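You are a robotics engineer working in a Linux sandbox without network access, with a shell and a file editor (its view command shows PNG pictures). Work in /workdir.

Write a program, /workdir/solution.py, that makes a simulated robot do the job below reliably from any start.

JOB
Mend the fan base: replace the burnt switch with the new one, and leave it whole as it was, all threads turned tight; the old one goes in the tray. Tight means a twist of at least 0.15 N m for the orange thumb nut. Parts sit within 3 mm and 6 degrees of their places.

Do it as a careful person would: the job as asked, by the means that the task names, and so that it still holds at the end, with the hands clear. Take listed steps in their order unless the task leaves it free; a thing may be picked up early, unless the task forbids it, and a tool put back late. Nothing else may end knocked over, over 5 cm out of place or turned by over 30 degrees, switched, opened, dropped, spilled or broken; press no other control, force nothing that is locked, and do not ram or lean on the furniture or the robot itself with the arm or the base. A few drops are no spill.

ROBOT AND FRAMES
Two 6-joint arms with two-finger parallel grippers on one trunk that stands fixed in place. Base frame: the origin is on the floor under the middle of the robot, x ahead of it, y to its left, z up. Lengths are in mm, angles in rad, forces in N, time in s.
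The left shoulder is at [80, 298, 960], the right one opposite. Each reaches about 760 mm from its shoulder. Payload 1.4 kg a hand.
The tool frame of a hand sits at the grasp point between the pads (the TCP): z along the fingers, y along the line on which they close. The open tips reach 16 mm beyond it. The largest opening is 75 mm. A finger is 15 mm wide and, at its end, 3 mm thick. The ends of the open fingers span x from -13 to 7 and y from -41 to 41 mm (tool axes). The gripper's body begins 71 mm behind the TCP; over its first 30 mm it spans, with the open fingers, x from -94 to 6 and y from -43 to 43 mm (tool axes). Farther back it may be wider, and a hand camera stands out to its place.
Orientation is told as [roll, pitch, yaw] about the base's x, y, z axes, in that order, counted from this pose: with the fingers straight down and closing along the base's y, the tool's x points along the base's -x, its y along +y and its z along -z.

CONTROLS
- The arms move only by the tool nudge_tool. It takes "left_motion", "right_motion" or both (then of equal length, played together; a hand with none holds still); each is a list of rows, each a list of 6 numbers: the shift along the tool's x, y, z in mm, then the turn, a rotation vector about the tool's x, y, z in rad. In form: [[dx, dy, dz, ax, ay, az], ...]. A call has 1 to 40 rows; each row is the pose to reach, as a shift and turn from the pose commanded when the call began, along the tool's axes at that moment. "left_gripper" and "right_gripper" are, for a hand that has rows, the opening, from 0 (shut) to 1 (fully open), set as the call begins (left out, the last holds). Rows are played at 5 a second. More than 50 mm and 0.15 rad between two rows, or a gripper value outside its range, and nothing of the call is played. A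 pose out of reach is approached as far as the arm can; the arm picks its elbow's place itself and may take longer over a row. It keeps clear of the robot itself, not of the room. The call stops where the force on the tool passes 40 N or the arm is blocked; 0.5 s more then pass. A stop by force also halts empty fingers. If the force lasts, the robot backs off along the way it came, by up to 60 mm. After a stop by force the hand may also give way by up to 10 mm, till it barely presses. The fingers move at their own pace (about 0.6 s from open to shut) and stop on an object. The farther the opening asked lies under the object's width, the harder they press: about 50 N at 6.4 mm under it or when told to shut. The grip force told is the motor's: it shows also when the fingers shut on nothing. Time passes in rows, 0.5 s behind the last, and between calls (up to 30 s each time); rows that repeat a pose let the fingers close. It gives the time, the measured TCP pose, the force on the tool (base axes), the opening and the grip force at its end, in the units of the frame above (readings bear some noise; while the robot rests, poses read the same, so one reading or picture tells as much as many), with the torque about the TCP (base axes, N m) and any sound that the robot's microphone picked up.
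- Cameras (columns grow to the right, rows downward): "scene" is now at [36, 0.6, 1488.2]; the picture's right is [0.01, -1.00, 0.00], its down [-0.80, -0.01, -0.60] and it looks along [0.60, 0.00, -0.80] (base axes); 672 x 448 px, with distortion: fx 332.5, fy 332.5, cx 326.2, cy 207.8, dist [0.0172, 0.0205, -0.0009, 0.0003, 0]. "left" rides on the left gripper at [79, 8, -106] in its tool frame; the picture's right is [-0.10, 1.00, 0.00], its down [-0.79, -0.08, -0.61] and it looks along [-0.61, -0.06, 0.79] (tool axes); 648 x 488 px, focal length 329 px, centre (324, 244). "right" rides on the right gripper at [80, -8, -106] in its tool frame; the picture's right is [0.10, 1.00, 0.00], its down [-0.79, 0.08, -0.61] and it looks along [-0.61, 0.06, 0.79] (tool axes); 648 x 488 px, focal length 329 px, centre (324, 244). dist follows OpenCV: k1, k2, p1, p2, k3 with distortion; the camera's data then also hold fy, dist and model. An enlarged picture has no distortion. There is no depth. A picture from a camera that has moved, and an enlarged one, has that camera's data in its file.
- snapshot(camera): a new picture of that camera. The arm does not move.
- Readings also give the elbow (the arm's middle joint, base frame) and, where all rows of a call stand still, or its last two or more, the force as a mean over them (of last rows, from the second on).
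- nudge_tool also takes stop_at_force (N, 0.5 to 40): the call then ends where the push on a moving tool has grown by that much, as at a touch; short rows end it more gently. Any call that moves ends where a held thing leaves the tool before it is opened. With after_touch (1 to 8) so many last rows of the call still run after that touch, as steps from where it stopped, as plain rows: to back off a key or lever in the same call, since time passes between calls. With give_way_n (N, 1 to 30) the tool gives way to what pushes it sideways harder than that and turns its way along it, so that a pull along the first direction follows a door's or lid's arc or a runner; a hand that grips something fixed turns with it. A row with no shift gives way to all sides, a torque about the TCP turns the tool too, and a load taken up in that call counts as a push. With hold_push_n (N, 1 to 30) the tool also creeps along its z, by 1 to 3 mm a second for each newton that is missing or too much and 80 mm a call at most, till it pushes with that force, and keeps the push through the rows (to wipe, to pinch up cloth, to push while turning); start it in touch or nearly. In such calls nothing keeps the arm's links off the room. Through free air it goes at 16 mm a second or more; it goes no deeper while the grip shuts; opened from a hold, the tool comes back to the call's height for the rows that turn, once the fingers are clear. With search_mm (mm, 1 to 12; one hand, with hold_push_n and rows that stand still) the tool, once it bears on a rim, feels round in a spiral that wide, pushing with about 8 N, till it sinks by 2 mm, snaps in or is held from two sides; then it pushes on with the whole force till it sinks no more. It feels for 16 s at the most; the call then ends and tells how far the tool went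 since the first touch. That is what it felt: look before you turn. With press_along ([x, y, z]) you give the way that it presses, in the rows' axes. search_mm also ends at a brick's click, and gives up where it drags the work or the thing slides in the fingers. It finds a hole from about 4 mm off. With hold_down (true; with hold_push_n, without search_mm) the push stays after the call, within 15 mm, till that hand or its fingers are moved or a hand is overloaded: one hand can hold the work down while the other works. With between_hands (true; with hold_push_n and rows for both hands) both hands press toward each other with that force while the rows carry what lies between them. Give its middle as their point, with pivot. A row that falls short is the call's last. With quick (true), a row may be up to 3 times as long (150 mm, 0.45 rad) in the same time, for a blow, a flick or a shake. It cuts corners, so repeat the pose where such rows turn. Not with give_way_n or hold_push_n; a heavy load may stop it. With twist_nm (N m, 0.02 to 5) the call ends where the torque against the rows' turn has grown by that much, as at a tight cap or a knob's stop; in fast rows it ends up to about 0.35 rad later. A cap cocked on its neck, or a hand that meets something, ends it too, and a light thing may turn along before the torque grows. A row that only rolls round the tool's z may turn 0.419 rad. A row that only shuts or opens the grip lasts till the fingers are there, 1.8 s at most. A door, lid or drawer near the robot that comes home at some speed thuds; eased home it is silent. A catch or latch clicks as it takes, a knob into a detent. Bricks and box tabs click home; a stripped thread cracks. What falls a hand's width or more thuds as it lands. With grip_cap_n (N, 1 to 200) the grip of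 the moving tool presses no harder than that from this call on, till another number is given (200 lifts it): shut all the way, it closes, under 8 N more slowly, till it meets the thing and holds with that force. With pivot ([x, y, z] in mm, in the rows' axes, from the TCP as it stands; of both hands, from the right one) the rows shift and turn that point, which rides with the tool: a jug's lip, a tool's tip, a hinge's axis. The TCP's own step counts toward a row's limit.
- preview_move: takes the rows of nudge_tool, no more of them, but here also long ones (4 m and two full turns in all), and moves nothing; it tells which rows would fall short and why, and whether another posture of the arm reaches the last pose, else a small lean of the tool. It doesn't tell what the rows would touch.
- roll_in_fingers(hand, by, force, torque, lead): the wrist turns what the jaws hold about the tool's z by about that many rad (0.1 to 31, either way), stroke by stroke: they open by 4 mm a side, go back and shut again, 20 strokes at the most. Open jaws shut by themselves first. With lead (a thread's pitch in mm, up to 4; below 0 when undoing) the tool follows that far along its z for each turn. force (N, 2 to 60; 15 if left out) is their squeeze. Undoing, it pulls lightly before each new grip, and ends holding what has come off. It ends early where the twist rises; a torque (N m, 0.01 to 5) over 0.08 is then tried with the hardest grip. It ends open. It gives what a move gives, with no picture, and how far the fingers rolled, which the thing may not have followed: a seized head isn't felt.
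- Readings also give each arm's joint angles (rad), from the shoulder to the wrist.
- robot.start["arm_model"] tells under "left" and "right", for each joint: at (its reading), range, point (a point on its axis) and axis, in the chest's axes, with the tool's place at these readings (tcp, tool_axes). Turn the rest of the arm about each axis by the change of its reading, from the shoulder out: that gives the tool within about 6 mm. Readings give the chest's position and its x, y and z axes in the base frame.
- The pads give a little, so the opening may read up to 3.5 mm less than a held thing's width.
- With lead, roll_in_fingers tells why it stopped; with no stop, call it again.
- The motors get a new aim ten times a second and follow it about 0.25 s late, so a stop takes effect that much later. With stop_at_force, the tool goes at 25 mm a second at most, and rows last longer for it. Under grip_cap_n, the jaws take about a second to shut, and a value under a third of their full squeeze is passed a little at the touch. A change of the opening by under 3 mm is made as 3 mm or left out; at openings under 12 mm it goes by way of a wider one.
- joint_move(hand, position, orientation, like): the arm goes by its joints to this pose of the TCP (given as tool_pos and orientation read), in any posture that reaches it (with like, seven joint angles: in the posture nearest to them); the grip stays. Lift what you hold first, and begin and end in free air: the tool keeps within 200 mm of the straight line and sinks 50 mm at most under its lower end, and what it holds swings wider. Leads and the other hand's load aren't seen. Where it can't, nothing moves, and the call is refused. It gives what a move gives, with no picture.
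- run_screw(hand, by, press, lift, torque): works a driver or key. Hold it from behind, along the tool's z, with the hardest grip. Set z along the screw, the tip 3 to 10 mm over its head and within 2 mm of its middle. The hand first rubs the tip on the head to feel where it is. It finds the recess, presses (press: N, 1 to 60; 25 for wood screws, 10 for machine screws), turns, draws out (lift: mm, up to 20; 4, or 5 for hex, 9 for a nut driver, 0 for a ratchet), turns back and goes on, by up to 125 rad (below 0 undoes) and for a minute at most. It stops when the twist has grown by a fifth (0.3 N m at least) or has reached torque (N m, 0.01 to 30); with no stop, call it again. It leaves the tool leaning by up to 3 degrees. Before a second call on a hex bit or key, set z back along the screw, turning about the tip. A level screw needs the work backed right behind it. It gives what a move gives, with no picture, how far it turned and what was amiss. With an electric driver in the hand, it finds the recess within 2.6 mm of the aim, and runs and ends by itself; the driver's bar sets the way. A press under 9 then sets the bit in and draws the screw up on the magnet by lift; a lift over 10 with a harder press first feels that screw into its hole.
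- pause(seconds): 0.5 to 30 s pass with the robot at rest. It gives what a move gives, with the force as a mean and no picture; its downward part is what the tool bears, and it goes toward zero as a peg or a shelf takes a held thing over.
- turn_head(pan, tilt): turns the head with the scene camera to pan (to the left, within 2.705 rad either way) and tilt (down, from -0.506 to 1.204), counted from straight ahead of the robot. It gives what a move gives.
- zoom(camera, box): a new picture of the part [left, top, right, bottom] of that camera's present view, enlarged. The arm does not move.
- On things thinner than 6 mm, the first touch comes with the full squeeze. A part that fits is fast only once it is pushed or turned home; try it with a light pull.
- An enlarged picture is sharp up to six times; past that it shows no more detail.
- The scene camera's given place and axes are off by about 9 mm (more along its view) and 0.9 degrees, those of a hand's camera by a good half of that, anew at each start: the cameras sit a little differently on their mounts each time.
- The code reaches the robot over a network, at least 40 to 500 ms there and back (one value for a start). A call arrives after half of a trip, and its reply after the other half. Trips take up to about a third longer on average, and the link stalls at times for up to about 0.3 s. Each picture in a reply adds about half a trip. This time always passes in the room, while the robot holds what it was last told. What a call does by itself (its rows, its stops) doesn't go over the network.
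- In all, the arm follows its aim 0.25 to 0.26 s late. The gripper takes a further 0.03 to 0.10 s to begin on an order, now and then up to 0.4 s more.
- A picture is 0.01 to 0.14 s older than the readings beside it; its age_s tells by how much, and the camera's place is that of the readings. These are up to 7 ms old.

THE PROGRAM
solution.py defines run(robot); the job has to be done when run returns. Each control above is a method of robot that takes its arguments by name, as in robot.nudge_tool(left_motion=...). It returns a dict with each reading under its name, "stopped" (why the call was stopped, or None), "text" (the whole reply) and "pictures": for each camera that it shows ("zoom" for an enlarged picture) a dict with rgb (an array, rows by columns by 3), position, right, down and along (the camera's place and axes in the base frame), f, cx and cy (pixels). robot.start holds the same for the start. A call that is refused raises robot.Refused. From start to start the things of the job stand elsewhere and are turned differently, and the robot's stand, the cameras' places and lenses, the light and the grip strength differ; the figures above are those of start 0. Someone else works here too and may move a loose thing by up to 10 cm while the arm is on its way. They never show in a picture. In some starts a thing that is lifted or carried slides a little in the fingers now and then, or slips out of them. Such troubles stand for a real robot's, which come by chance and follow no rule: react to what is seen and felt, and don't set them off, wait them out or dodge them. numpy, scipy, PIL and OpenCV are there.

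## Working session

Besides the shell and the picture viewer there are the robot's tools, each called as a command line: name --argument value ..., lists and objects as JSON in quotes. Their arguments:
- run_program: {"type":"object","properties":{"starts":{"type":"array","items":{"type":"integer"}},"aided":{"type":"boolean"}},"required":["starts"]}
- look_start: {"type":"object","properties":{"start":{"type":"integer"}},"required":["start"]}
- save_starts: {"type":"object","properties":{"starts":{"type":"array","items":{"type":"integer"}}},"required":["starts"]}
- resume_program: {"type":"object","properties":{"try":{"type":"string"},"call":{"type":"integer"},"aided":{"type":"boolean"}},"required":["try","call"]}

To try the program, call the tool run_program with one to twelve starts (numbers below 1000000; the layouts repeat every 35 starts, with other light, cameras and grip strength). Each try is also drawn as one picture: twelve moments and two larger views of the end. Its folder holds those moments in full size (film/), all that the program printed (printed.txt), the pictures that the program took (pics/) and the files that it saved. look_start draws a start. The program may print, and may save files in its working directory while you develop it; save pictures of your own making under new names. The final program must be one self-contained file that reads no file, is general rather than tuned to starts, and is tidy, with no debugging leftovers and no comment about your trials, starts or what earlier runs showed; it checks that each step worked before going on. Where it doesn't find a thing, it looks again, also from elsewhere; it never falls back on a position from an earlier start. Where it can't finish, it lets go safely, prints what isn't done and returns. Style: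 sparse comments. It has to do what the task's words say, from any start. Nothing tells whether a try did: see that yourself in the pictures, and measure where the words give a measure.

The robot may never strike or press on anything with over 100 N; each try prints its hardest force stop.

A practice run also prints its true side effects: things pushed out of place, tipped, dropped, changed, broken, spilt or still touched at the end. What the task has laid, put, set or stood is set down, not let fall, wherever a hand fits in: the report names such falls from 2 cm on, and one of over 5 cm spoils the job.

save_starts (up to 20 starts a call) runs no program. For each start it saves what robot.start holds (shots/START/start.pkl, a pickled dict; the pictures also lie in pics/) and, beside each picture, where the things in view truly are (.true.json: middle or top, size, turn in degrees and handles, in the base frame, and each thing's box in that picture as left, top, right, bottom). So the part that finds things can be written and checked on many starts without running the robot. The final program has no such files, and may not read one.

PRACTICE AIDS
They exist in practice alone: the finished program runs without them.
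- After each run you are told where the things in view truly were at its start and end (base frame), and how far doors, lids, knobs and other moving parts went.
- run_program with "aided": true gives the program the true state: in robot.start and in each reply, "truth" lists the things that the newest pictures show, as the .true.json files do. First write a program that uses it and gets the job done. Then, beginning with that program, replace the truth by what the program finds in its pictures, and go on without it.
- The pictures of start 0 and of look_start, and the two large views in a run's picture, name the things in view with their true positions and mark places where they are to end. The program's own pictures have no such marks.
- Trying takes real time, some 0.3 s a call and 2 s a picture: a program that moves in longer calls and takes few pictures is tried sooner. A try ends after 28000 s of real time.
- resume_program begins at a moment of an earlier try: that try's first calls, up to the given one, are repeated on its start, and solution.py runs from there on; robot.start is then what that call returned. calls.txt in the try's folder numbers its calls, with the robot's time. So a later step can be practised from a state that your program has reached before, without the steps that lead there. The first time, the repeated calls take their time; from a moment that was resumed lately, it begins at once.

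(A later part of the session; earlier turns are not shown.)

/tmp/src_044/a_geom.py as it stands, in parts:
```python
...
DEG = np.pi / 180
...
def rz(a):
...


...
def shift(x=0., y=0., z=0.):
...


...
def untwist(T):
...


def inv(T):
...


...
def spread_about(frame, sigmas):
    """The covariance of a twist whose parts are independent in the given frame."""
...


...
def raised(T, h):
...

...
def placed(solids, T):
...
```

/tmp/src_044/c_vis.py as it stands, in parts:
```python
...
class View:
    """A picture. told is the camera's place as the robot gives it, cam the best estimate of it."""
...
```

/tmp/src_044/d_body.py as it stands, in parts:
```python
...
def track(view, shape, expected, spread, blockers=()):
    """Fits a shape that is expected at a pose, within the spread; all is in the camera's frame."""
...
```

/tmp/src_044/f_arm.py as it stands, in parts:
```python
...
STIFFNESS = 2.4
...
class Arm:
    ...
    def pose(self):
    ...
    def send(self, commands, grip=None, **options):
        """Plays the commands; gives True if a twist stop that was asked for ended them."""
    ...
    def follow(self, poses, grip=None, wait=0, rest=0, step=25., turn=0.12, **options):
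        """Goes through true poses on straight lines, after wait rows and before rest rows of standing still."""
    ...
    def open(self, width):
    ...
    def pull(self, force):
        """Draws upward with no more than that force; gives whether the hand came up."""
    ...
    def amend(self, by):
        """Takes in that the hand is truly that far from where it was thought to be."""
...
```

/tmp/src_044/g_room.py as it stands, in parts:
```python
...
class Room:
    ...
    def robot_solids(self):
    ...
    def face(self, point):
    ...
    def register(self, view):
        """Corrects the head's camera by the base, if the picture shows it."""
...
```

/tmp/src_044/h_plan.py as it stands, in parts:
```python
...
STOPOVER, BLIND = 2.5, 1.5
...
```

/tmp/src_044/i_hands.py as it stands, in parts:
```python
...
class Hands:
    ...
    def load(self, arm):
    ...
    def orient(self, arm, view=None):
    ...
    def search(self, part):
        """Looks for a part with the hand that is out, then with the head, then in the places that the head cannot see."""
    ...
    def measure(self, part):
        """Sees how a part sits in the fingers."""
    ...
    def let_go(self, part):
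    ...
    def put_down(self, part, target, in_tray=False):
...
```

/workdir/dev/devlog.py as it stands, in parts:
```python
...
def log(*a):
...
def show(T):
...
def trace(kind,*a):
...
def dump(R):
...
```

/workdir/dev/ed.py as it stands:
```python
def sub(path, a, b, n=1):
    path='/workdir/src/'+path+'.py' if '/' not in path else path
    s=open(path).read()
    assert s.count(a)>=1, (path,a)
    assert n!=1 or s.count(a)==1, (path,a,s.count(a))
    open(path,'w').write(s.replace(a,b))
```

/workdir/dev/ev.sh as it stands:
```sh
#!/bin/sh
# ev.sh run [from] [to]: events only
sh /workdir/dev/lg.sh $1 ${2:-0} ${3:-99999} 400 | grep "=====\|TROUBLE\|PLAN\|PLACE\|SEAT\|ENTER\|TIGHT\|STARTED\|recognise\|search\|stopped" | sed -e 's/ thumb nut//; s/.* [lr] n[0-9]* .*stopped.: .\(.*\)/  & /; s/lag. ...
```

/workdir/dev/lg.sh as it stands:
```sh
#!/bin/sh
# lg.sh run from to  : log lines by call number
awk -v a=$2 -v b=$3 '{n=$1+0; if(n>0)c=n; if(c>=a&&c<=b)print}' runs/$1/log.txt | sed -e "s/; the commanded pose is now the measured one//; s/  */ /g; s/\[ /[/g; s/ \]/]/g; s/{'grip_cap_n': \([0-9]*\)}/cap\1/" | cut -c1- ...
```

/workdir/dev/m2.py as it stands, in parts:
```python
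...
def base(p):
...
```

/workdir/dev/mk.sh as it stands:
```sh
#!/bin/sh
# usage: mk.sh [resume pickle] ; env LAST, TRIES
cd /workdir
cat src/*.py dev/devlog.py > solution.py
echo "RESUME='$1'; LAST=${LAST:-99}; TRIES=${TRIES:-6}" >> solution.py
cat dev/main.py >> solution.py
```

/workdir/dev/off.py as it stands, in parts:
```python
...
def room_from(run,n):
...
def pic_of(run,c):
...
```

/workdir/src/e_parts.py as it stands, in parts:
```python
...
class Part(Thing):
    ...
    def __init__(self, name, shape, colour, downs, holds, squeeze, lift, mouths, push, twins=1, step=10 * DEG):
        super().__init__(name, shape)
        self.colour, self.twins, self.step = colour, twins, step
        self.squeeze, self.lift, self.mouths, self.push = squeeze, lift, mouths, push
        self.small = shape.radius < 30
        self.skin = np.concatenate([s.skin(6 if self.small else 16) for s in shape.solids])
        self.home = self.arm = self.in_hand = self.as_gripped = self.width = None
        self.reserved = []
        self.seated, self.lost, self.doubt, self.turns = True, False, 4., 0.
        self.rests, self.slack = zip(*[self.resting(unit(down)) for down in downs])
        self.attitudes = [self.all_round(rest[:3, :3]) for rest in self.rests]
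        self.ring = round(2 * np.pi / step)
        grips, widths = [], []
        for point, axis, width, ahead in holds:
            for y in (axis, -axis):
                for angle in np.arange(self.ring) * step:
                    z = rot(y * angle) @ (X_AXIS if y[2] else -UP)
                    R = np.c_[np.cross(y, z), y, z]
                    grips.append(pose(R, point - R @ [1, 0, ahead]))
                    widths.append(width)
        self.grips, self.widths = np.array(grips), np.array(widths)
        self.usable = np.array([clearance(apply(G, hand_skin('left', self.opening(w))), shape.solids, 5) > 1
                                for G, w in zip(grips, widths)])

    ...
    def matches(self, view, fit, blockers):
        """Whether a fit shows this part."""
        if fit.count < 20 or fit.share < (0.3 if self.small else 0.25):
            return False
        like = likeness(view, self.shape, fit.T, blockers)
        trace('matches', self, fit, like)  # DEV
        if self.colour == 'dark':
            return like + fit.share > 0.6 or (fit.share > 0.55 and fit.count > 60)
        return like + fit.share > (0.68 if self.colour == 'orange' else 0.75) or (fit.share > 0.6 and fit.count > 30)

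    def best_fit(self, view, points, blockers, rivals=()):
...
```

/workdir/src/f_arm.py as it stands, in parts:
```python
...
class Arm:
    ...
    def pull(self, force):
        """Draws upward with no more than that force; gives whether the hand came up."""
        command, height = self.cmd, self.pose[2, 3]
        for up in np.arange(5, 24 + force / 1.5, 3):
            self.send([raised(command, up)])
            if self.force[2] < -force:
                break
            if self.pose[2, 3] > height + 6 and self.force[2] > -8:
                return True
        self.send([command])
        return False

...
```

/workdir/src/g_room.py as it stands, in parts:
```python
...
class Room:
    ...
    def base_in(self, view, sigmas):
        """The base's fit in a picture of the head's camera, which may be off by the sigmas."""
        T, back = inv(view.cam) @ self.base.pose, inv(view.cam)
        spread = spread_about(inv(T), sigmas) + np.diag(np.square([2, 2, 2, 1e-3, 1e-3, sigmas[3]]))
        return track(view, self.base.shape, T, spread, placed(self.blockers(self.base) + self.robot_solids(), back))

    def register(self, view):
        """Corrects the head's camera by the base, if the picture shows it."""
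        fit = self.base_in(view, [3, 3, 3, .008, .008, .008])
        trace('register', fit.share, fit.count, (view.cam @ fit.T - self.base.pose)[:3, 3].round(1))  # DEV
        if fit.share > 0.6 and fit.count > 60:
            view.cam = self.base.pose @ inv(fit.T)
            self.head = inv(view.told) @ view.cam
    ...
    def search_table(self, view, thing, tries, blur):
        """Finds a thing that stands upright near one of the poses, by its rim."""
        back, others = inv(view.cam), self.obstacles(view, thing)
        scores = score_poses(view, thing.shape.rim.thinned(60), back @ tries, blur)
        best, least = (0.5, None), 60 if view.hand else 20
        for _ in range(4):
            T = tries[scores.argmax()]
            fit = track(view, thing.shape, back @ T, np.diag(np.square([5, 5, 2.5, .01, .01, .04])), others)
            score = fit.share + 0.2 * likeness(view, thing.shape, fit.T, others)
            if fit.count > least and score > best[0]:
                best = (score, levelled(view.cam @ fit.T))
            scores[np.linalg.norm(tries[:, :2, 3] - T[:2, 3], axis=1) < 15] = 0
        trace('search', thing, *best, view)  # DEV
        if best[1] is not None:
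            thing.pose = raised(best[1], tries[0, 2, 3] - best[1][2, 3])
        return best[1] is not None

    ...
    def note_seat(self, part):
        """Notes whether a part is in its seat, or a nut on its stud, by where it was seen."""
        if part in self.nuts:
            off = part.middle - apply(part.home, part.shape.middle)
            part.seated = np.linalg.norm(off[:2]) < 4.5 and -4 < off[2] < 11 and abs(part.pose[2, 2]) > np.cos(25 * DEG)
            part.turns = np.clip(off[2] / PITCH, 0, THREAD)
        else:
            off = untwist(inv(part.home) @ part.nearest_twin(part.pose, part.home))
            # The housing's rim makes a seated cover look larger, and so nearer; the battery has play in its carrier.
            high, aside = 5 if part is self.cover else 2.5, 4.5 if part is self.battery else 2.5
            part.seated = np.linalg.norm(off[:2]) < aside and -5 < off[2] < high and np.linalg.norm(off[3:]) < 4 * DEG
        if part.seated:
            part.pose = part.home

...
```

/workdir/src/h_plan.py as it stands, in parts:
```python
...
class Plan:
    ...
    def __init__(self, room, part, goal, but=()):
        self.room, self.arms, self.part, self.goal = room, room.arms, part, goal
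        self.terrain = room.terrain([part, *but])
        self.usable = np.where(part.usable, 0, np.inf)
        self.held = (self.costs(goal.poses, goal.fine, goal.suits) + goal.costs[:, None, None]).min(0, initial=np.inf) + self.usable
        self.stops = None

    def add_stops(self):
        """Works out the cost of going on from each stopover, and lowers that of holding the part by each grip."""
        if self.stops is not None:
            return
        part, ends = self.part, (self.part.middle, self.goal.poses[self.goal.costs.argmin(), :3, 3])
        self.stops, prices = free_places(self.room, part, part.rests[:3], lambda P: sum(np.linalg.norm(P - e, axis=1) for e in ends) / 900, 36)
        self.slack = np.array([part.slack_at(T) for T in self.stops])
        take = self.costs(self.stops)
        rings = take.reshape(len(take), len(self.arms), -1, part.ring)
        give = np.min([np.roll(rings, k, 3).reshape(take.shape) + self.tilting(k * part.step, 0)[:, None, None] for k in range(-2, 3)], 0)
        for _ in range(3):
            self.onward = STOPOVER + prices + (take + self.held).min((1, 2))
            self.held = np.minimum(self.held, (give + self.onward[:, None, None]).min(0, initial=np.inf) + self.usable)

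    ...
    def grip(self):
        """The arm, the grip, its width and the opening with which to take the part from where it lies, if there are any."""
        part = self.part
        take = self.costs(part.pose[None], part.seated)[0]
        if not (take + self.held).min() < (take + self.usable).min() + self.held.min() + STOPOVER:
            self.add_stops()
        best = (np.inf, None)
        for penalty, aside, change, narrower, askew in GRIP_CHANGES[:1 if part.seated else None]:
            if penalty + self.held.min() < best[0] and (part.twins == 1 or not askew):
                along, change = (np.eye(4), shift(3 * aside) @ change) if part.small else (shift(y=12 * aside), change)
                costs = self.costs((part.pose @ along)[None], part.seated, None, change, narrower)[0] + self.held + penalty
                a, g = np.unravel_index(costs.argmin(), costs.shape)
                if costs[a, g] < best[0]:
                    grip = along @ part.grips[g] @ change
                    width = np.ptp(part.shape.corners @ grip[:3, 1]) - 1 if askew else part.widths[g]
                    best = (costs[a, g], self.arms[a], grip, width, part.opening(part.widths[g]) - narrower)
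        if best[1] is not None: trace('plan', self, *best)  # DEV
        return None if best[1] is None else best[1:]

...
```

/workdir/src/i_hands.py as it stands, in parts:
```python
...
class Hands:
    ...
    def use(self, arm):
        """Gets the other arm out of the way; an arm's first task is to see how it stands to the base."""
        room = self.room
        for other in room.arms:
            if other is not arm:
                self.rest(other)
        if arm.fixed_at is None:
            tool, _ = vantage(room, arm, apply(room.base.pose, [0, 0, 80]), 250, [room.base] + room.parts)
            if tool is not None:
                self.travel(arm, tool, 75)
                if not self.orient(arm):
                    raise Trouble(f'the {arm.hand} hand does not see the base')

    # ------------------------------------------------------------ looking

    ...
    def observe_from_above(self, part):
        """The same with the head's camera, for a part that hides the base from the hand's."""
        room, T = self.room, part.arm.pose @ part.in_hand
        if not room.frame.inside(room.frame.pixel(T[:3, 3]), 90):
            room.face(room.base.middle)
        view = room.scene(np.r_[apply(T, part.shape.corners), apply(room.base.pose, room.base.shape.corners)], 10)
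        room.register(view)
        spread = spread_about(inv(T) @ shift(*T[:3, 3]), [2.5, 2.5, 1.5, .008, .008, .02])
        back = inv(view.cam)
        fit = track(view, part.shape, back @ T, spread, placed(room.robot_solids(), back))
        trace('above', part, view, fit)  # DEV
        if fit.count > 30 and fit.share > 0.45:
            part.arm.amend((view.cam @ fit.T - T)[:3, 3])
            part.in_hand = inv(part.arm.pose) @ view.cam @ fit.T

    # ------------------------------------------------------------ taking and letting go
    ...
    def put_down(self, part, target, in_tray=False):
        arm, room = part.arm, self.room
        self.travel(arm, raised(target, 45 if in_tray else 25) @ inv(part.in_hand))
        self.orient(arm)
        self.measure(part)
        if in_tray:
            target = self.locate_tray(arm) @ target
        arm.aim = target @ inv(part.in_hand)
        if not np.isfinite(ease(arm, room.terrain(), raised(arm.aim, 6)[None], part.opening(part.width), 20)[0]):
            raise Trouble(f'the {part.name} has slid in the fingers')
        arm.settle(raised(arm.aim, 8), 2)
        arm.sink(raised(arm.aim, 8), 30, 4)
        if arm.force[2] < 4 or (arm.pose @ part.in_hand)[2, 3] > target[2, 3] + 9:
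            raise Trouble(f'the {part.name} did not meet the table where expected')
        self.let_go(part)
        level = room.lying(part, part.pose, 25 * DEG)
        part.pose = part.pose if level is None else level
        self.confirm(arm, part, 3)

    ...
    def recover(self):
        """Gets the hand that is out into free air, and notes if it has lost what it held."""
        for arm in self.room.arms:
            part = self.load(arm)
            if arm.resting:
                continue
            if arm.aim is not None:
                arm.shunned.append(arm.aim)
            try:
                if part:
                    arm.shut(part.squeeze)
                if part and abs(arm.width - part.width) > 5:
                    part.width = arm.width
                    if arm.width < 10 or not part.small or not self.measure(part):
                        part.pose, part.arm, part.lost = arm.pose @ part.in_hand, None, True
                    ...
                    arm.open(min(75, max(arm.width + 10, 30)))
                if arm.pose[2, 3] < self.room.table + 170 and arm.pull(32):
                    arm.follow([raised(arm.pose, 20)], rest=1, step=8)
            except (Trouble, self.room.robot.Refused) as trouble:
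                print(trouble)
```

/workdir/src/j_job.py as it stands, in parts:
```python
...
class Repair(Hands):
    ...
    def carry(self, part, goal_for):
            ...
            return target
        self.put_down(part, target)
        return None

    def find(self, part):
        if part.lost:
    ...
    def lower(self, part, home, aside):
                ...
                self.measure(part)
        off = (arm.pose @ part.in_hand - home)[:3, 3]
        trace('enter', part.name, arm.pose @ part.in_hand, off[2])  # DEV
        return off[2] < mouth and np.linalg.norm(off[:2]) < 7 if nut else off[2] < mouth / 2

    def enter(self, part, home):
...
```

View /tmp/m2.png

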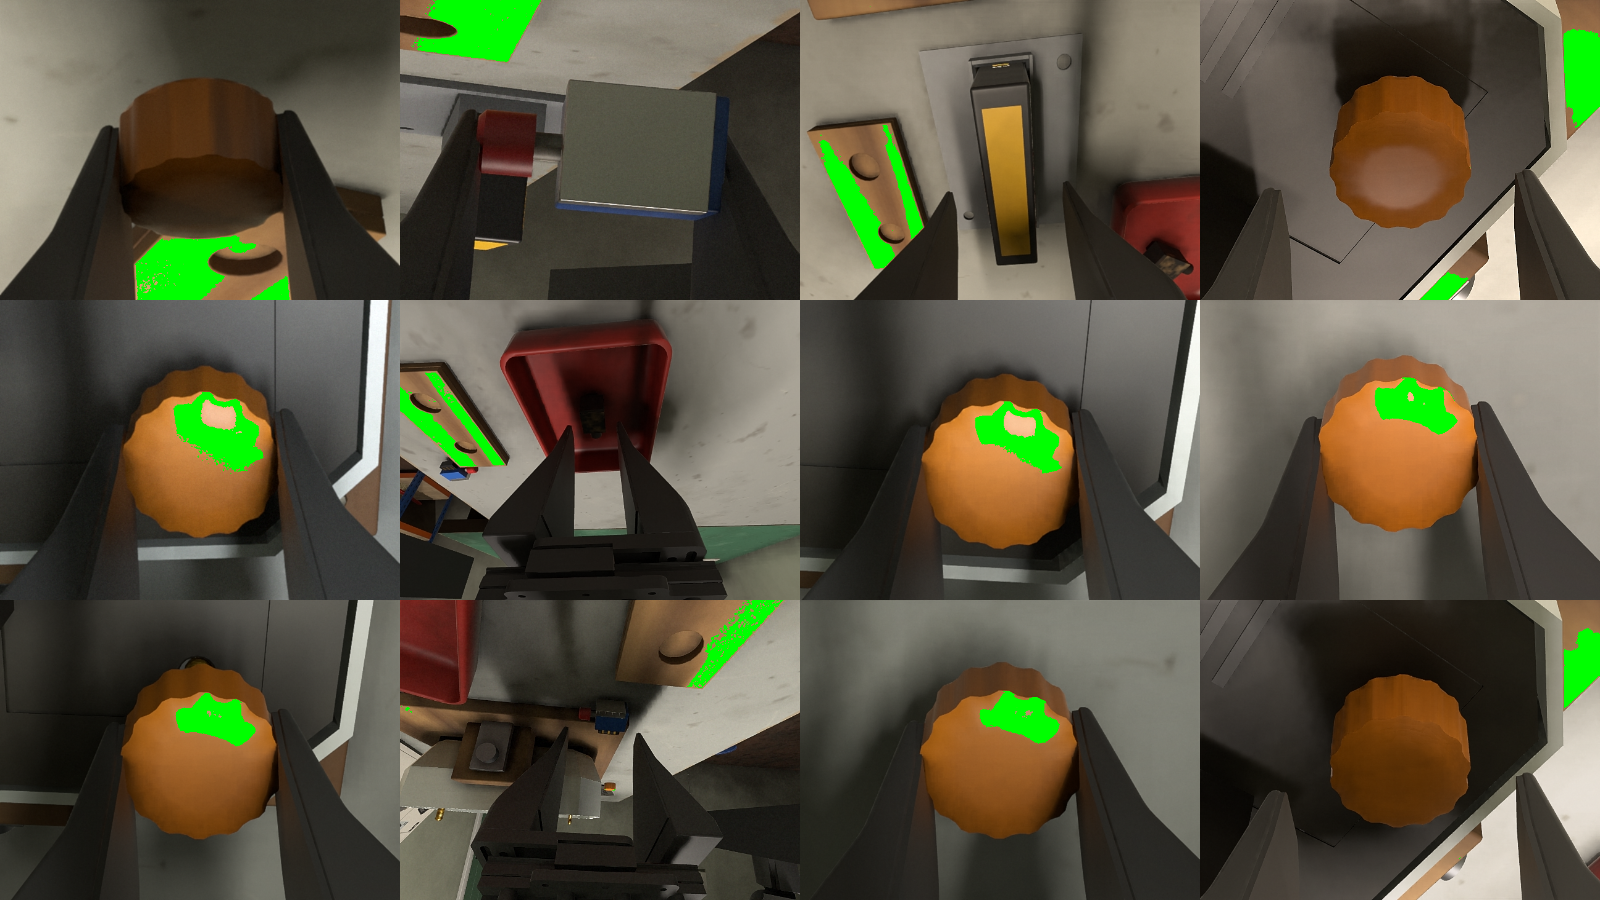

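```bash
cd /workdir; python - <<'P'
import glob,re
rows=[]
for f in sorted(glob.glob('runs/0[34]*/log.txt')):
    L=open(f).read().split('\n')
    for i,l in enumerate(L):
        m=re.match(r'\s*(\d+)\s+sight (near|far) thumb nut ([\d.]+) (\d+) change (.*)',l)
        if m:
            k=re.search(r'likeness (-?[\d.]+)',L[i+1])
            like=float(k.group(1)) if k else None
            s,c=float(m.group(3)),int(m.group(4))
            ok=like is not None and c>=20 and (like+s>0.68 or (s>0.6 and c>30))
            if not ok: rows.append((f.split('/')[1],m.group(1),s,c,like,m.group(5)[:40]))
            else: rows.append(None)
print(len(rows),sum(r is None for r in rows))
for r in rows:
    if r: print(*r)
P
```

```text
934 904
032_start61 532 0.0 0 None [-0. -0. -0.] [ 0.  0. -0.]
033_start38 780 0.52 25 0.16 [ 3.1 -0.5 -1. ] [0.   0.05 0.03]
033_start38 799 0.5 24 0.16 [ 3.4 -0.5 -1. ] [ 0.01  0.05 -0.14]
033_start45 1235 0.26 21 None [-2.7 -4.1  2.1] [0.97 0.9  0.22]
033_start45 1274 0.56 18 None [1.1 1.  0.8] [-2.16  0.9  -1.76]
033_start45 1290 0.13 11 None [-7.2  6.6 -2. ] [-1.65 -0.56 -1.57]
033_start45 1301 0.0 0 None [ 0. -0.  0.] [-0. -0.  0.]
033_start45 1318 0.19 15 None [-12.4   9.2  -4.2] [ 0.36 -2.75 -0.57]
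033_start45 1346 0.08 5 None [ 1.8 -0.6 -3. ] [-0.55  1.9  -0.62]
033_start45 1406 0.23 14 None [-0.7 -4.4 -0. ] [-0.03 -0.15 -3.68]
033_start48 1173 0.35 12 None [0.8 0.7 0.3] [-0.4   0.75  0.01]
033_start49 802 0.0 0 None [ 0. -0.  0.] [ 0.  0. -0.]
038_start55 1123 0.0 0 None [ 0. -0.  0.] [-0. -0. -0.]
038_start56 767 0.0 0 None [0. 0. 0.] [ 0. -0.  0.]
041_start66 890 0.0 0 None [ 0. -0.  0.] [0. 0. 0.]
041_start69 847 1.0 16 None [-0.3 -0.2 -0.3] [ 0.37 -0.19 -0.18]
043_start108 687 0.0 0 None [0. 0. 0.] [-0.  0. -0.]
043_start118 944 0.0 0 None [ 0. -0.  0.] [-0. -0. -0.]
044_start123 1231 0.0 0 None [ 0.  0. -0.] [0. 0. 0.]
044_start125 934 0.93 14 None [-0.5 -0.8 -0. ] [ 1.34 -0.8   0.16]
044_start129 543 0.04 3 None [-0.1 -0.8 -0.1] [-0.    0.01  0.04]
044_start129 649 0.03 2 None [-0.1 -0.7 -0.2] [-0.01  0.03 -0.03]
045_start136 758 0.46 22 0.07 [ 0.6 -0.1 -2.9] [-0.23  0.14 -0.23]
045_start136 775 0.46 22 0.07 [ 2.1  1.4 -3.6] [-0.27  0.17  0.19]
045_start136 794 0.48 23 0.07 [ 2.   1.2 -3.8] [-0.3   0.19 -0.02]
045_start136 924 0.0 0 None [-0. -0. -0.] [-0.  0.  0.]
045_start136 944 0.46 22 0.08 [ 2.1  0.6 -3.9] [-0.23  0.05  0.03]
045_start136 962 0.5 24 0.08 [ 1.7  0.5 -4. ] [-0.26  0.07  0.05]
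045_start136 980 0.5 24 0.08 [ 2.3  1.  -4. ] [-0.25  0.05  0.5 ]
045_start136 1195 0.04 3 None [0.2 0.1 0.1] [ 0.01 -0.   -0.04]
```

```bash
cd /workdir; python - <<'P'
exec(open('/workdir/dev/ed.py').read())
sub('e_parts',"""        return like + fit.share > (0.68 if self.colour == 'orange' else 0.75) or (fit.share > 0.6 and fit.count > 30)
""","""        if self.colour == 'orange' and like > 0 and fit.share > 0.42:
            # A highlight may wash out the whole face.
            return True
        return like + fit.share > (0.68 if self.colour == 'orange' else 0.75) or (fit.share > 0.6 and fit.count > 30)
""")
sub('e_parts',"""        self.seated, self.lost, self.doubt, self.turns = True, False, 4., 0.
""","""        self.seated, self.lost, self.doubt, self.turns, self.stopovers = True, False, 4., 0., 0
""")
sub('f_arm',"""            if self.force[2] < -force:
                break
""","""            if self.force[2] < -force or np.linalg.norm(self.force) > 35:
                break
""")
sub('f_arm',"""        for _ in range(4):
            self.send([shift(*np.clip(self.force / STIFFNESS, -15, 15)) @ self.cmd])
            if np.linalg.norm(self.force) < 4.5:
                return
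""","""        stiffness = STIFFNESS
        for _ in range(7):
            force = self.force
            self.send([shift(*force / max(stiffness, np.linalg.norm(force) / 5)) @ self.cmd])
            if np.linalg.norm(self.force) < 4.5 or stiffness > 4 * STIFFNESS:
                return
            stiffness *= 2 if force @ self.force < 0 else 1
""")
sub('g_room',"""            high, aside = 5 if part is self.cover else 2.5, 4.5 if part is self.battery else 2.5
            part.seated = np.linalg.norm(off[:2]) < aside and -5 < off[2] < high and np.linalg.norm(off[3:]) < 4 * DEG
""","""            high, askew = (5, 2.5 * DEG) if part is self.cover else (2.5, 4 * DEG)
            aside = 4.5 if part is self.battery else 2.5
            part.seated = np.linalg.norm(off[:2]) < aside and -5 < off[2] < high and np.linalg.norm(off[3:]) < askew
""")
sub('h_plan',"""        self.stops = None

""","""        # Going by a stopover gets dearer each time, so that two plans cannot take turns for ever.
        self.stops, self.stopover = None, STOPOVER * (1 + max(part.stopovers - 2, 0))

""")
sub('h_plan',"self.onward = STOPOVER + prices","self.onward = self.stopover + prices")
sub('h_plan',"self.held.min() + STOPOVER:","self.held.min() + self.stopover:",2)
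sub('j_job',"""        self.put_down(part, target)
        return None
""","""        self.put_down(part, target)
        part.stopovers += 1
        return None
""")
sub('j_job',"""        off = (arm.pose @ part.in_hand - home)[:3, 3]
        trace('enter', part.name, arm.pose @ part.in_hand, off[2])  # DEV
        return off[2] < mouth and np.linalg.norm(off[:2]) < 7 if nut else off[2] < mouth / 2
""","""        off = untwist(inv(home) @ arm.pose @ part.in_hand)
        trace('enter', part.name, arm.pose @ part.in_hand, off[2])  # DEV
        # A cover that has only one hole over its stud lies askew.
        askew = part is self.room.cover and np.linalg.norm(off[3:]) > 2.6 * DEG
        return off[2] < (mouth if nut else mouth / 2) and np.linalg.norm(off[:2]) < 7 and not askew
""")
sub('i_hands',"""        spread = spread_about(inv(T) @ shift(*T[:3, 3]), [2.5, 2.5, 1.5, .008, .008, .02])
        back = inv(view.cam)
        fit = track(view, part.shape, back @ T, spread, placed(room.robot_solids(), back))
        trace('above', part, view, fit)  # DEV
        if fit.count > 30 and fit.share > 0.45:
            part.arm.amend((view.cam @ fit.T - T)[:3, 3])
            part.in_hand = inv(part.arm.pose) @ view.cam @ fit.T
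""","""        back = inv(view.cam)
        for sigmas in ([2.5, 2.5, 1.5], [8, 8, 8]):
            spread = spread_about(inv(T) @ shift(*T[:3, 3]), sigmas + [.008, .008, .02])
            fit = track(view, part.shape, back @ T, spread, placed(room.robot_solids(), back))
            trace('above', part, view, fit)  # DEV
            if fit.count > 30 and fit.share > 0.45:
                part.arm.amend((view.cam @ fit.T - T)[:3, 3])
                part.in_hand = inv(part.arm.pose) @ view.cam @ fit.T
                return
""")
sub('i_hands',"""        self.orient(arm)
        self.measure(part)
        if in_tray:
""","""        slack = 9 if self.orient(arm) or in_tray else 17
        self.measure(part)
        if in_tray:
""")
sub('i_hands',"[2, 3] > target[2, 3] + 9:","[2, 3] > target[2, 3] + slack:")
sub('i_hands',"""                if arm.pose[2, 3] < self.room.table + 170 and arm.pull(32):
                    arm.follow([raised(arm.pose, 20)], rest=1, step=8)
""","""                if arm.pose[2, 3] > self.room.table + 170:
                    continue
                if arm.pull(32):
                    arm.follow([raised(arm.pose, 20)], rest=1, step=8)
                elif self.load(arm):
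                    self.let_go(part)
                    part.lost = True
""")
sub('i_hands','''"""Gets the hand that is out into free air, and notes if it has lost what it held."""''','''"""Gets the hand that is out into free air; notes if it has lost what it held, and lets go of what is fast."""''')
P
cat > /tmp/t41.py <<'P'
exec(open('/workdir/dev/off.py').read())
run='045_start140'
R=room_from(run,8)
v=View(load(pic_of(run,717)),R.frame); v.cam=v.told@R.head
R.cover.lost=True
R.register(v)
T=R.base.pose@pose(rz(-0.2*DEG),(1.7,-0.3,140.1)); back=inv(v.cam)
for sg in ([2.5,2.5,1.5],[8,8,8]):
    fit=track(v,R.cover.shape,back@T,spread_about(inv(T)@shift(*T[:3,3]),sg+[.008,.008,.02]),[])
    print(fit.share,fit.count,show(v.cam@fit.T))
P
python /tmp/t41.py; cat log.txt | tail -3
```

```text
0.2116564417177914 69 [ -2.5  -3.3 139.9] tilt 0.3 yaw 0.4
0.5306748466257669 173 [  6.4  -8.6 155.3] tilt 0.4 yaw -0.0cat: log.txt: No such file or directory
```

```bash
cd /workdir; sh dev/lg.sh 045_start140 1106 1108 200 | cut -c1-200; python - <<'P'
exec(open('/workdir/dev/off.py').read())
d=pickle.load(open('/workdir/runs/045_start140/state8.pkl','rb'))
B=d['things'][0]
c=d['parts'][2]; c['pose']=B@pose(rz(1.7*DEG),(2.2,2.1,83.6)); c['lost']=True; d['calls']=678
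pickle.dump(d,open('/workdir/dev/s140.pkl','wb'))
P
LAST=9 TRIES=12 sh dev/mk.sh /workdir/dev/s140.pkl
```

```text
1106 1669 l n8 [-5.8 11.8 141.3] lag [0.3 0.4 -2.7] [0. 0.3 -0.1] F [1.7 -0.8 -2.3] M [0.01 -0.01 -0.04] w 58.6 
1107 sight fan base 0.6 117 change [3.1 3.5 1.2] [0.15 -0.46 0.08]
1108 sight cover 0.53 91 change [1.4 0.6 -2.4] [0.03 0.6 0.06]
1108 likeness 0.11
1108 LOCATED cover [-0.8 -0.5 82.1] tilt 0.5 yaw -0.0
1108 SEAT cover True 0.0
CHECKPOINT 9 call 1108
===== 9 screw on the near thumb nut
1108 PLAN near thumb nut from [-26. 177.2 -0.5] tilt 0.0 yaw 44.0 left width 25.5 39.5 roll 0 lean -10 cost 0.2 
```

resume_program --try "045_start140" --call 678 --aided true

```text
start 140: the program ran to its end; ended at 1186 s after 75 calls; force stops 0; side effects: none; picture: runs/046_start140/film.png
truly, at the start (base frame, mm): black base cover middle [530.0, 150.0, 838.0], turned -90.0 degrees; new switch middle [526.0, -195.0, 748.0], turned 176.0 degrees; orange thumb nut middle [474.0, 218.0, 828.0], turned -90.0 degrees; orange thumb nut middle [586.0, 82.0, 828.0], turned -90.0 degrees; scrap top [550.0, -104.0, 744.0], turned -175.0 degrees; switch block middle [420.0, -90.0, 745.0], turned -90.0 degrees; tray middle [550.0, -104.0, 754.0], turned -175.0 degrees
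truly, at the end (base frame, mm): black base cover middle [531.0, 149.0, 838.0], turned -90.0 degrees; orange thumb nut middle [504.0, 329.0, 748.0], turned -116.0 degrees; orange thumb nut middle [569.0, 358.0, 748.0], turned -73.0 degrees; burnt switch middle [554.0, -108.0, 755.0], turned -39.0 degrees; scrap top [551.0, -105.0, 744.0], turned -175.0 degrees; bulb housing middle [510.0, -698.0, 781.0], turned -65.0 degrees; bulb housing middle [510.0, -780.0, 781.0], turned -105.0 degrees
done 753 troubles []
```

```bash
cd /workdir; grep -v " n[0-9]* " runs/046_start140/log.txt | cut -c1-200 | head -70
```

```text
===== 8 put the cover back
 681   sight fan base 0.37 88 change [-0.9 -0.1  0.1] [ 0.    0.1  -0.08]
 684 REGISTER 0.6333973128598849 330 [-1.2 -0.   0.7]
 685 recognise cover 0.62 0.63 [ 2.   0.4 90. ] tilt 4.1 yaw 2.4 TRUE [  2.   3. 106.] t4 err [-0.8 -1.5  2.4]
 685 PLAN cover from [ 2.   0.4 90. ] tilt 4.1 yaw 2.4 left width 37 59 roll -2 lean -13 cost 0.35 
 687   sight fan base 0.97 93 change [-0.2  1.6  0.5] [0.09 0.02 0.1 ]
 688   sight cover 0.65 127 change [-2.2 -5.2  0.8] [ 1.8  -1.48  0.46]
 688     likeness 0.09
 688 LOCATED cover [ 1.9  2.6 89.3] tilt 5.2 yaw 2.0
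 693   sight fan base 0.84 53 change [-0.5 -0.3 -0.4] [ 0.    0.08 -0.03]
 694   sight cover 0.64 121 change [0.1 0.1 0.9] [-1.27 -0.02  0.17]
 694     likeness 0.09
 694 LOCATED cover [ 2.1  3.6 89. ] tilt 4.1 yaw 1.8
 707     likeness 0.15
 707   measure cover 0.73 93 change [-1.4 -0.2  2.8] [ 1.2 -0.3 -0.2]  TRUE [  5.   5. 155.] t4 err [-0.2  1.3  0.3]
 707     likeness 0.15
 707 PLACE cover [ 0.  0. 80.] tilt 0.0 yaw 0.0 True
 709   sight fan base 0.0 0 change [ 0. -0.  0.] [0. 0. 0.]
 710     likeness 0.12
 710   measure cover 0.78 100 change [-0.  0.  0.] [-0. -0. -0.]  TRUE [  2.   0. 159.] t1 err [-0.7 -0.5 -0.6]
 710     likeness 0.12
 711 REGISTER 0.9264214046822743 277 [ 0.9 -0.  -0.2]
 711   above cover 0.73 172 [  3.5   0.1 139.6] tilt 1.0 yaw -0.1 was [  1.4  -0.4 139.9] tilt 0.6 yaw -0.1  TRUE [  2.   0. 159.] t1 err [ 1.2  0.1 -0.9]
 716   sight fan base 0.0 0 change [0. 0. 0.] [-0. -0.  0.]
 717     likeness 0.14
 717   measure cover 0.73 93 change [ 2.1 -0.2  0.4] [-0.4 -0.3 -0. ]  TRUE [  0.  -1. 143.] t1 err [ 1.3 -1.  -1.4]
 717     likeness 0.14
 718 REGISTER 0.9659574468085106 227 [-0.1  0.  -0.3]
 718   above cover 0.71 170 [  0.5   0.2 123.1] tilt 0.3 yaw -0.3 was [  1.1  -1.8 123.2] tilt 0.9 yaw -0.3  TRUE [  0.  -1. 143.] t1 err [ 0.6  1.1 -1.4]
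 743 ENTER cover [-0.3 -0.1 78. ] tilt 0.3 yaw -0.2 -1.9500772310329886
 751   sight fan base 0.92 186 change [-0.2 -2.2  0.3] [-0.07 -0.05  0.08]
 752   sight cover 0.74 132 change [ 0.5  0.3 -2.4] [0.15 0.26 0.05]
 752     likeness 0.09
 752 LOCATED cover [-0.3 -0.3 82. ] tilt 0.2 yaw -0.0
 752 SEAT cover True 0.0
CHECKPOINT 9 call 752
cpu 4.690986642
```

```bash
cd /workdir; rm -rf /tmp/src_046; cp -r src /tmp/src_046; TRIES=12 sh dev/mk.sh; df -h /workdir | tail -1
```

```text
/dev/vda        252G  9.8G   72G  12% /
```

run_program --starts '[148,149,150,151,152,153,154,155,156,157,158,159]' --aided true

```text
start 148: the program ran to its end; ended at 1804 s after 970 calls; force stops 0; side effects: none; picture: runs/047_start148/film.png
truly, at the start (base frame, mm): black base cover middle [530.0, 150.0, 838.0], turned -90.0 degrees; new switch middle [336.0, 164.0, 748.0], turned 180.0 degrees; orange thumb nut middle [474.0, 218.0, 828.0], turned -90.0 degrees; orange thumb nut middle [586.0, 82.0, 828.0], turned -90.0 degrees; scrap top [606.0, -67.0, 744.0], turned -54.0 degrees; switch block middle [420.0, -90.0, 745.0], turned -90.0 degrees; tray middle [606.0, -67.0, 754.0], turned -54.0 degrees
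truly, at the end (base frame, mm): black base cover middle [531.0, 149.0, 838.0], turned -90.0 degrees; orange thumb nut middle [474.0, 218.0, 828.0], turned -71.0 degrees; orange thumb nut middle [586.0, 82.0, 828.0], turned -131.0 degrees; burnt switch middle [596.0, -53.0, 755.0], turned -9.0 degrees; scrap top [609.0, -68.0, 744.0], turned -54.0 degrees; bulb housing middle [510.0, -698.0, 781.0], turned -65.0 degrees; bulb housing middle [510.0, -780.0, 781.0], turned -105.0 degrees
done 970 troubles []

start 149: the program ran to its end; ended at 1503 s after 780 calls; force stops 0; side effects: none; picture: runs/047_start149/film.png
truly, at the start (base frame, mm): black base cover middle [480.0, 200.0, 838.0], turned -90.0 degrees; new switch middle [339.0, 192.0, 748.0], turned 132.0 degrees; orange thumb nut middle [424.0, 268.0, 828.0], turned -90.0 degrees; orange thumb nut middle [536.0, 132.0, 828.0], turned -90.0 degrees; scrap top [570.0, -100.0, 744.0], turned -90.0 degrees; switch block middle [370.0, -40.0, 745.0], turned -90.0 degrees; tray middle [570.0, -100.0, 754.0], turned -90.0 degrees
truly, at the end (base frame, mm): black base cover middle [481.0, 199.0, 838.0], turned -90.0 degrees; orange thumb nut middle [424.0, 268.0, 828.0], turned -38.0 degrees; orange thumb nut middle [536.0, 132.0, 828.0], turned 32.0 degrees; burnt switch middle [575.0, -104.0, 755.0], turned -31.0 degrees; scrap top [572.0, -101.0, 744.0], turned -90.0 degrees; bulb housing middle [460.0, -648.0, 781.0], turned -65.0 degrees; bulb housing middle [460.0, -730.0, 781.0], turned -105.0 degrees; housing board middle [460.0, -730.0, 751.0], turned -90.0 degrees; bulb housing middle [460.0, -812.0, 781.0], turned -50.0 degrees
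done 780 troubles []

start 150: the program ran to its end; ended at 2012 s after 1135 calls; force stops 0; side effects: none; picture: runs/047_start150/film.png
truly, at the start (base frame, mm): black base cover middle [530.0, 100.0, 838.0], turned -90.0 degrees; new switch middle [340.0, 9.0, 748.0], turned 88.0 degrees; orange thumb nut middle [474.0, 168.0, 828.0], turned -90.0 degrees; orange thumb nut middle [586.0, 32.0, 828.0], turned -90.0 degrees; scrap top [539.0, -139.0, 744.0], turned -134.0 degrees; switch block middle [420.0, -140.0, 745.0], turned -90.0 degrees; tray middle [539.0, -139.0, 754.0], turned -134.0 degrees
truly, at the end (base frame, mm): black base cover middle [531.0, 100.0, 838.0], turned -90.0 degrees; orange thumb nut middle [474.0, 168.0, 828.0], turned -103.0 degrees; orange thumb nut middle [586.0, 32.0, 828.0], turned -76.0 degrees; burnt switch middle [540.0, -142.0, 755.0], turned 46.0 degrees; scrap top [539.0, -139.0, 744.0], turned -134.0 degrees; bulb housing middle [510.0, -748.0, 781.0], turned -65.0 degrees
done 1135 troubles [350]

start 151: the program ran to its end; ended at 1617 s after 928 calls; force stops 2, the hardest at 58 N; side effects: none; picture: runs/047_start151/film.png
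truly, at the start (base frame, mm): black base cover middle [445.0, -163.0, 838.0], turned -135.0 degrees; new switch middle [225.0, -146.0, 748.0], turned -124.0 degrees; orange thumb nut middle [454.0, -75.0, 828.0], turned -135.0 degrees; orange thumb nut middle [437.0, -250.0, 828.0], turned -135.0 degrees; scrap top [315.0, -333.0, 744.0], turned -86.0 degrees; tray middle [315.0, -333.0, 754.0], turned -86.0 degrees; switch block middle [198.0, -255.0, 745.0], turned -135.0 degrees; leaflet middle [676.0, -411.0, 873.0], turned -134.0 degrees
truly, at the end (base frame, mm): black base cover middle [446.0, -162.0, 838.0], turned -135.0 degrees; new switch middle [438.0, -170.0, 784.0], turned -134.0 degrees; orange thumb nut middle [454.0, -75.0, 828.0], turned -69.0 degrees; orange thumb nut middle [437.0, -250.0, 828.0], turned -110.0 degrees; burnt switch middle [316.0, -332.0, 755.0], turned 94.0 degrees; scrap top [315.0, -333.0, 744.0], turned -86.0 degrees; tray middle [315.0, -333.0, 754.0], turned -86.0 degrees; switch block middle [198.0, -255.0, 745.0], turned -135.0 degrees
done 928 troubles [389, 400, 406, 412]

start 152: the program ran to its end; ended at 1639 s after 894 calls; force stops 0; side effects: none; picture: runs/047_start152/film.png
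truly, at the start (base frame, mm): black base cover middle [480.0, 200.0, 838.0], turned -90.0 degrees; new switch middle [459.0, -181.0, 748.0], turned 168.0 degrees; orange thumb nut middle [424.0, 268.0, 828.0], turned -90.0 degrees; orange thumb nut middle [536.0, 132.0, 828.0], turned -90.0 degrees; scrap top [519.0, -33.0, 744.0], turned 18.0 degrees; switch block middle [370.0, -40.0, 745.0], turned -90.0 degrees; tray middle [519.0, -33.0, 754.0], turned 18.0 degrees
truly, at the end (base frame, mm): black base cover middle [480.0, 200.0, 838.0], turned -90.0 degrees; orange thumb nut middle [424.0, 268.0, 828.0], turned 36.0 degrees; orange thumb nut middle [536.0, 132.0, 828.0], turned -67.0 degrees; burnt switch middle [519.0, -33.0, 755.0], turned -42.0 degrees; scrap top [519.0, -33.0, 744.0], turned 18.0 degrees; bulb housing middle [460.0, -648.0, 781.0], turned -65.0 degrees; bulb housing middle [460.0, -730.0, 781.0], turned -105.0 degrees; housing board middle [460.0, -730.0, 751.0], turned -90.0 degrees
done 894 troubles []

start 153: the program ran to its end; ended at 1766 s after 933 calls; force stops 0; side effects: none; picture: runs/047_start153/film.png
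truly, at the start (base frame, mm): black base cover middle [530.0, 150.0, 838.0], turned -90.0 degrees; new switch middle [371.0, -264.0, 748.0], turned -132.0 degrees; orange thumb nut middle [474.0, 218.0, 828.0], turned -90.0 degrees; orange thumb nut middle [586.0, 82.0, 828.0], turned -90.0 degrees; scrap top [527.0, -108.0, 744.0], turned -74.0 degrees; switch block middle [420.0, -90.0, 745.0], turned -90.0 degrees; tray middle [527.0, -108.0, 754.0], turned -74.0 degrees
truly, at the end (base frame, mm): black base cover middle [530.0, 149.0, 838.0], turned -90.0 degrees; orange thumb nut middle [474.0, 218.0, 828.0], turned -13.0 degrees; orange thumb nut middle [586.0, 82.0, 828.0], turned 42.0 degrees; burnt switch middle [527.0, -109.0, 755.0], turned -44.0 degrees; scrap top [528.0, -109.0, 744.0], turned -74.0 degrees; bulb housing middle [510.0, -698.0, 781.0], turned -65.0 degrees
done 933 troubles []

start 154: the program ran to its end; ended at 2012 s after 976 calls; force stops 0; side effects: none; picture: runs/047_start154/film.png
truly, at the start (base frame, mm): black base cover middle [530.0, 150.0, 838.0], turned -90.0 degrees; new switch middle [373.0, 180.0, 748.0], turned 17.0 degrees; orange thumb nut middle [474.0, 218.0, 828.0], turned -90.0 degrees; orange thumb nut middle [586.0, 82.0, 828.0], turned -90.0 degrees; scrap top [611.0, -53.0, 744.0], turned -17.0 degrees; switch block middle [420.0, -90.0, 745.0], turned -90.0 degrees; tray middle [611.0, -53.0, 754.0], turned -17.0 degrees
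truly, at the end (base frame, mm): black base cover middle [531.0, 149.0, 838.0], turned -90.0 degrees; orange thumb nut middle [474.0, 218.0, 828.0], turned -73.0 degrees; orange thumb nut middle [586.0, 82.0, 828.0], turned -146.0 degrees; burnt switch middle [612.0, -55.0, 755.0], turned -18.0 degrees; scrap top [612.0, -53.0, 744.0], turned -17.0 degrees; bulb housing middle [510.0, -698.0, 781.0], turned -65.0 degrees; bulb housing middle [510.0, -780.0, 781.0], turned -105.0 degrees
done 976 troubles []

start 155: the program ran to its end; ended at 1453 s after 724 calls; force stops 0; side effects: none; picture: runs/047_start155/film.png
truly, at the start (base frame, mm): black base cover middle [380.0, 100.0, 838.0], turned -90.0 degrees; new switch middle [211.0, 95.0, 748.0], turned 142.0 degrees; orange thumb nut middle [324.0, 168.0, 828.0], turned -90.0 degrees; orange thumb nut middle [436.0, 32.0, 828.0], turned -90.0 degrees; scrap top [362.0, -181.0, 744.0], turned 84.0 degrees; switch block middle [270.0, -140.0, 745.0], turned -90.0 degrees; tray middle [362.0, -181.0, 754.0], turned 84.0 degrees
truly, at the end (base frame, mm): black base cover middle [381.0, 101.0, 838.0], turned -90.0 degrees; orange thumb nut middle [324.0, 168.0, 828.0], turned -77.0 degrees; orange thumb nut middle [436.0, 32.0, 828.0], turned -55.0 degrees; burnt switch middle [362.0, -182.0, 755.0], turned 174.0 degrees; scrap top [362.0, -181.0, 744.0], turned 84.0 degrees; bulb housing middle [360.0, -748.0, 781.0], turned -65.0 degrees; bulb housing middle [360.0, -830.0, 781.0], turned -105.0 degrees; housing board middle [360.0, -830.0, 751.0], turned -90.0 degrees
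done 724 troubles []

start 156: the program ran to its end; ended at 1686 s after 845 calls; force stops 0; side effects: none; picture: runs/047_start156/film.png
truly, at the start (base frame, mm): black base cover middle [375.0, -163.0, 838.0], turned -135.0 degrees; new switch middle [258.0, -300.0, 748.0], turned 135.0 degrees; orange thumb nut middle [383.0, -75.0, 828.0], turned -135.0 degrees; orange thumb nut middle [366.0, -250.0, 828.0], turned -135.0 degrees; scrap top [226.0, -438.0, 744.0], turned -135.0 degrees; tray middle [226.0, -438.0, 754.0], turned -135.0 degrees; leaflet middle [644.0, -320.0, 873.0], turned -134.0 degrees
truly, at the end (base frame, mm): battery carrier middle [375.0, -163.0, 807.0], turned -135.0 degrees; slim battery middle [375.0, -163.0, 829.0], turned -135.0 degrees; black base cover middle [376.0, -163.0, 838.0], turned -135.0 degrees; new switch middle [368.0, -170.0, 784.0], turned -135.0 degrees; orange thumb nut middle [383.0, -75.0, 828.0], turned 158.0 degrees; orange thumb nut middle [366.0, -250.0, 828.0], turned 23.0 degrees; burnt switch middle [228.0, -439.0, 755.0], turned -150.0 degrees; scrap top [226.0, -438.0, 744.0], turned -135.0 degrees; tray middle [226.0, -438.0, 754.0], turned -135.0 degrees
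done 845 troubles []

start 157: the program ran to its end; ended at 1485 s after 857 calls; force stops 0; side effects: none; picture: runs/047_start157/film.png
truly, at the start (base frame, mm): black base cover middle [430.0, 100.0, 838.0], turned -90.0 degrees; new switch middle [311.0, -255.0, 753.0], turned -3.0 degrees; orange thumb nut middle [374.0, 168.0, 828.0], turned -90.0 degrees; orange thumb nut middle [486.0, 32.0, 828.0], turned -90.0 degrees; scrap top [472.0, -112.0, 744.0], turned -145.0 degrees; switch block middle [344.0, -229.0, 745.0], turned -91.0 degrees; tray middle [472.0, -112.0, 754.0], turned -145.0 degrees
truly, at the end (base frame, mm): black base cover middle [430.0, 101.0, 838.0], turned -90.0 degrees; orange thumb nut middle [374.0, 168.0, 828.0], turned -89.0 degrees; orange thumb nut middle [486.0, 32.0, 828.0], turned -119.0 degrees; burnt switch middle [472.0, -112.0, 755.0], turned 142.0 degrees; scrap top [472.0, -112.0, 744.0], turned -145.0 degrees; bulb housing middle [410.0, -748.0, 781.0], turned -65.0 degrees; switch block middle [344.0, -229.0, 745.0], turned -91.0 degrees; bulb housing middle [410.0, -830.0, 781.0], turned -105.0 degrees
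done 857 troubles []

start 158: the program ran to its end; ended at 1703 s after 949 calls; force stops 0; side effects: none; picture: runs/047_start158/film.png
truly, at the start (base frame, mm): black base cover middle [480.0, 50.0, 838.0], turned -90.0 degrees; new switch middle [571.0, -133.0, 748.0], turned -83.0 degrees; orange thumb nut middle [424.0, 118.0, 828.0], turned -90.0 degrees; orange thumb nut middle [536.0, -18.0, 828.0], turned -90.0 degrees; scrap top [570.0, -250.0, 744.0], turned -90.0 degrees; switch block middle [370.0, -190.0, 745.0], turned -90.0 degrees; tray middle [570.0, -250.0, 754.0], turned -90.0 degrees; leaflet middle [698.0, 175.0, 873.0], turned -90.0 degrees
truly, at the end (base frame, mm): black base cover middle [481.0, 49.0, 838.0], turned -90.0 degrees; orange thumb nut middle [424.0, 118.0, 828.0], turned 161.0 degrees; orange thumb nut middle [536.0, -18.0, 828.0], turned -123.0 degrees; burnt switch middle [573.0, -249.0, 755.0], turned -179.0 degrees; scrap top [570.0, -250.0, 744.0], turned -90.0 degrees; bulb housing middle [460.0, -798.0, 781.0], turned -65.0 degrees; switch block middle [370.0, -190.0, 745.0], turned -90.0 degrees
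done 949 troubles []

start 159: the program ran to its end; ended at 1718 s after 924 calls; force stops 0; side effects: none; picture: runs/047_start159/film.png
truly, at the start (base frame, mm): black base cover middle [410.0, -127.0, 838.0], turned -135.0 degrees; new switch middle [251.0, -222.0, 748.0], turned -177.0 degrees; orange thumb nut middle [419.0, -40.0, 828.0], turned -135.0 degrees; orange thumb nut middle [402.0, -215.0, 828.0], turned -135.0 degrees; scrap top [307.0, -321.0, 744.0], turned -81.0 degrees; tray middle [307.0, -321.0, 754.0], turned -81.0 degrees; switch block middle [163.0, -219.0, 745.0], turned -135.0 degrees; leaflet middle [688.0, -244.0, 873.0], turned -121.0 degrees
truly, at the end (base frame, mm): black base cover middle [411.0, -127.0, 838.0], turned -135.0 degrees; new switch middle [403.0, -134.0, 784.0], turned -135.0 degrees; orange thumb nut middle [419.0, -40.0, 828.0], turned -55.0 degrees; orange thumb nut middle [402.0, -215.0, 828.0], turned 100.0 degrees; burnt switch middle [307.0, -321.0, 755.0], turned 99.0 degrees; scrap top [307.0, -321.0, 744.0], turned -81.0 degrees; tray middle [307.0, -321.0, 754.0], turned -81.0 degrees; switch block middle [163.0, -219.0, 745.0], turned -135.0 degrees
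done 924 troubles []
```

```bash
cd /workdir; sh dev/ev.sh 047_start151 360 470 220 | cut -c1-220 | head -50; sh dev/ev.sh 047_start150 330 400 220 | cut -c1-200 | head -20
```

```text
 368 PLAN new switch from [-155. 10.7 7.1] tilt 0.0 yaw 15.4 right width 16.0 30.0 roll 0 lean 5 cost 0.31 
   388 740 r n6 [-157.5 15.9 70.6] ST 'stopped in row 6 (right hand): the held thing left the tool', 'stopped in row 6 (right hand)': 'the held thing left the tool; the commanded pose is now the measured one'} 
 389 TROUBLE the right arm: stopped in row 6 (right hand): the held thing left the tool
 397 recognise new switch 0.79 0.76 [-177.6 14.7 10.4] tilt 89.4 yaw 24.9 TRUE [-179.6 11.3 17.] t90 err [-2.1 1.3 -0.4]
 397 PLAN new switch from [-177.2 14.7 11.] tilt 90.0 yaw 25.7 left width 16.0 30.0 roll 0 lean 50 cost 6.5 stops
   399 772 l n40 g30 [-196.1 -1.6 112.7] ST "stopped in row 40 (left hand): the arm was blocked (hand on the robot's body)", 'stops so far': 1, 'stopped in row 40 (left hand)': "the arm was blocked (hand on the robot's b
 400 TROUBLE the left arm: stopped in row 40 (left hand): the arm was blocked (hand on the robot's body)
 404 PLAN new switch from [-177.2 14.7 11.] tilt 90.0 yaw 25.7 left width 16.0 30.0 roll 0 lean 50 cost 6.5 stops
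   405 785 l n12 g30 [-195.5 -5.1 108.7] ST "stopped in row 11 (left hand): the force on the tool passed its limit at 58 N (the readings are from after the stop) (hand on the robot's body)", 'stops so far': '2, the harde
 406 TROUBLE the left arm: stopped in row 11 (left hand): the force on the tool passed its limit at 58 N (the readings are from after the stop) (hand on the robot's body)
 410 PLAN new switch from [-177.2 14.7 11.] tilt 90.0 yaw 25.7 left width 16.0 30.0 roll 0 lean 50 cost 6.5 stops
   411 799 l n12 g30 [-197.5 -0.5 109.6] ST "stopped in row 11 (left hand): the force on the tool passed its limit at 48 N (the readings are from after the stop) (hand on the robot's body)", 'stops so far': '3, the harde
 412 TROUBLE the left arm: stopped in row 11 (left hand): the force on the tool passed its limit at 48 N (the readings are from after the stop) (hand on the robot's body)
 416 PLAN new switch from [-177.2 14.7 11.] tilt 90.0 yaw 25.7 left width 16.0 30.0 roll 0 lean 50 cost 6.5 stops
 436 PLACE new switch [-160.8 120.8 7.7] tilt 5.0 yaw -90.3 False
 455 PLAN new switch from [-161.1 120.5 7.1] tilt 0.0 yaw -90.1 right width 16.0 30.0 roll 0 lean 10 cost 0.17 
 346 PLACE burnt switch [1.4 -234.4 11.1] tilt 0.0 yaw -44.3 True
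 350 TROUBLE the burnt switch has slid in the fingers
 353 PLACE burnt switch [-56.9 -175.2 7.1] tilt 0.0 yaw -15.0 False
 373 PLAN burnt switch from [-55.8 -175.1 7.1] tilt 0.0 yaw -14.9 right width 16.0 30.0 roll 0 lean 15 cost 0.11 
```

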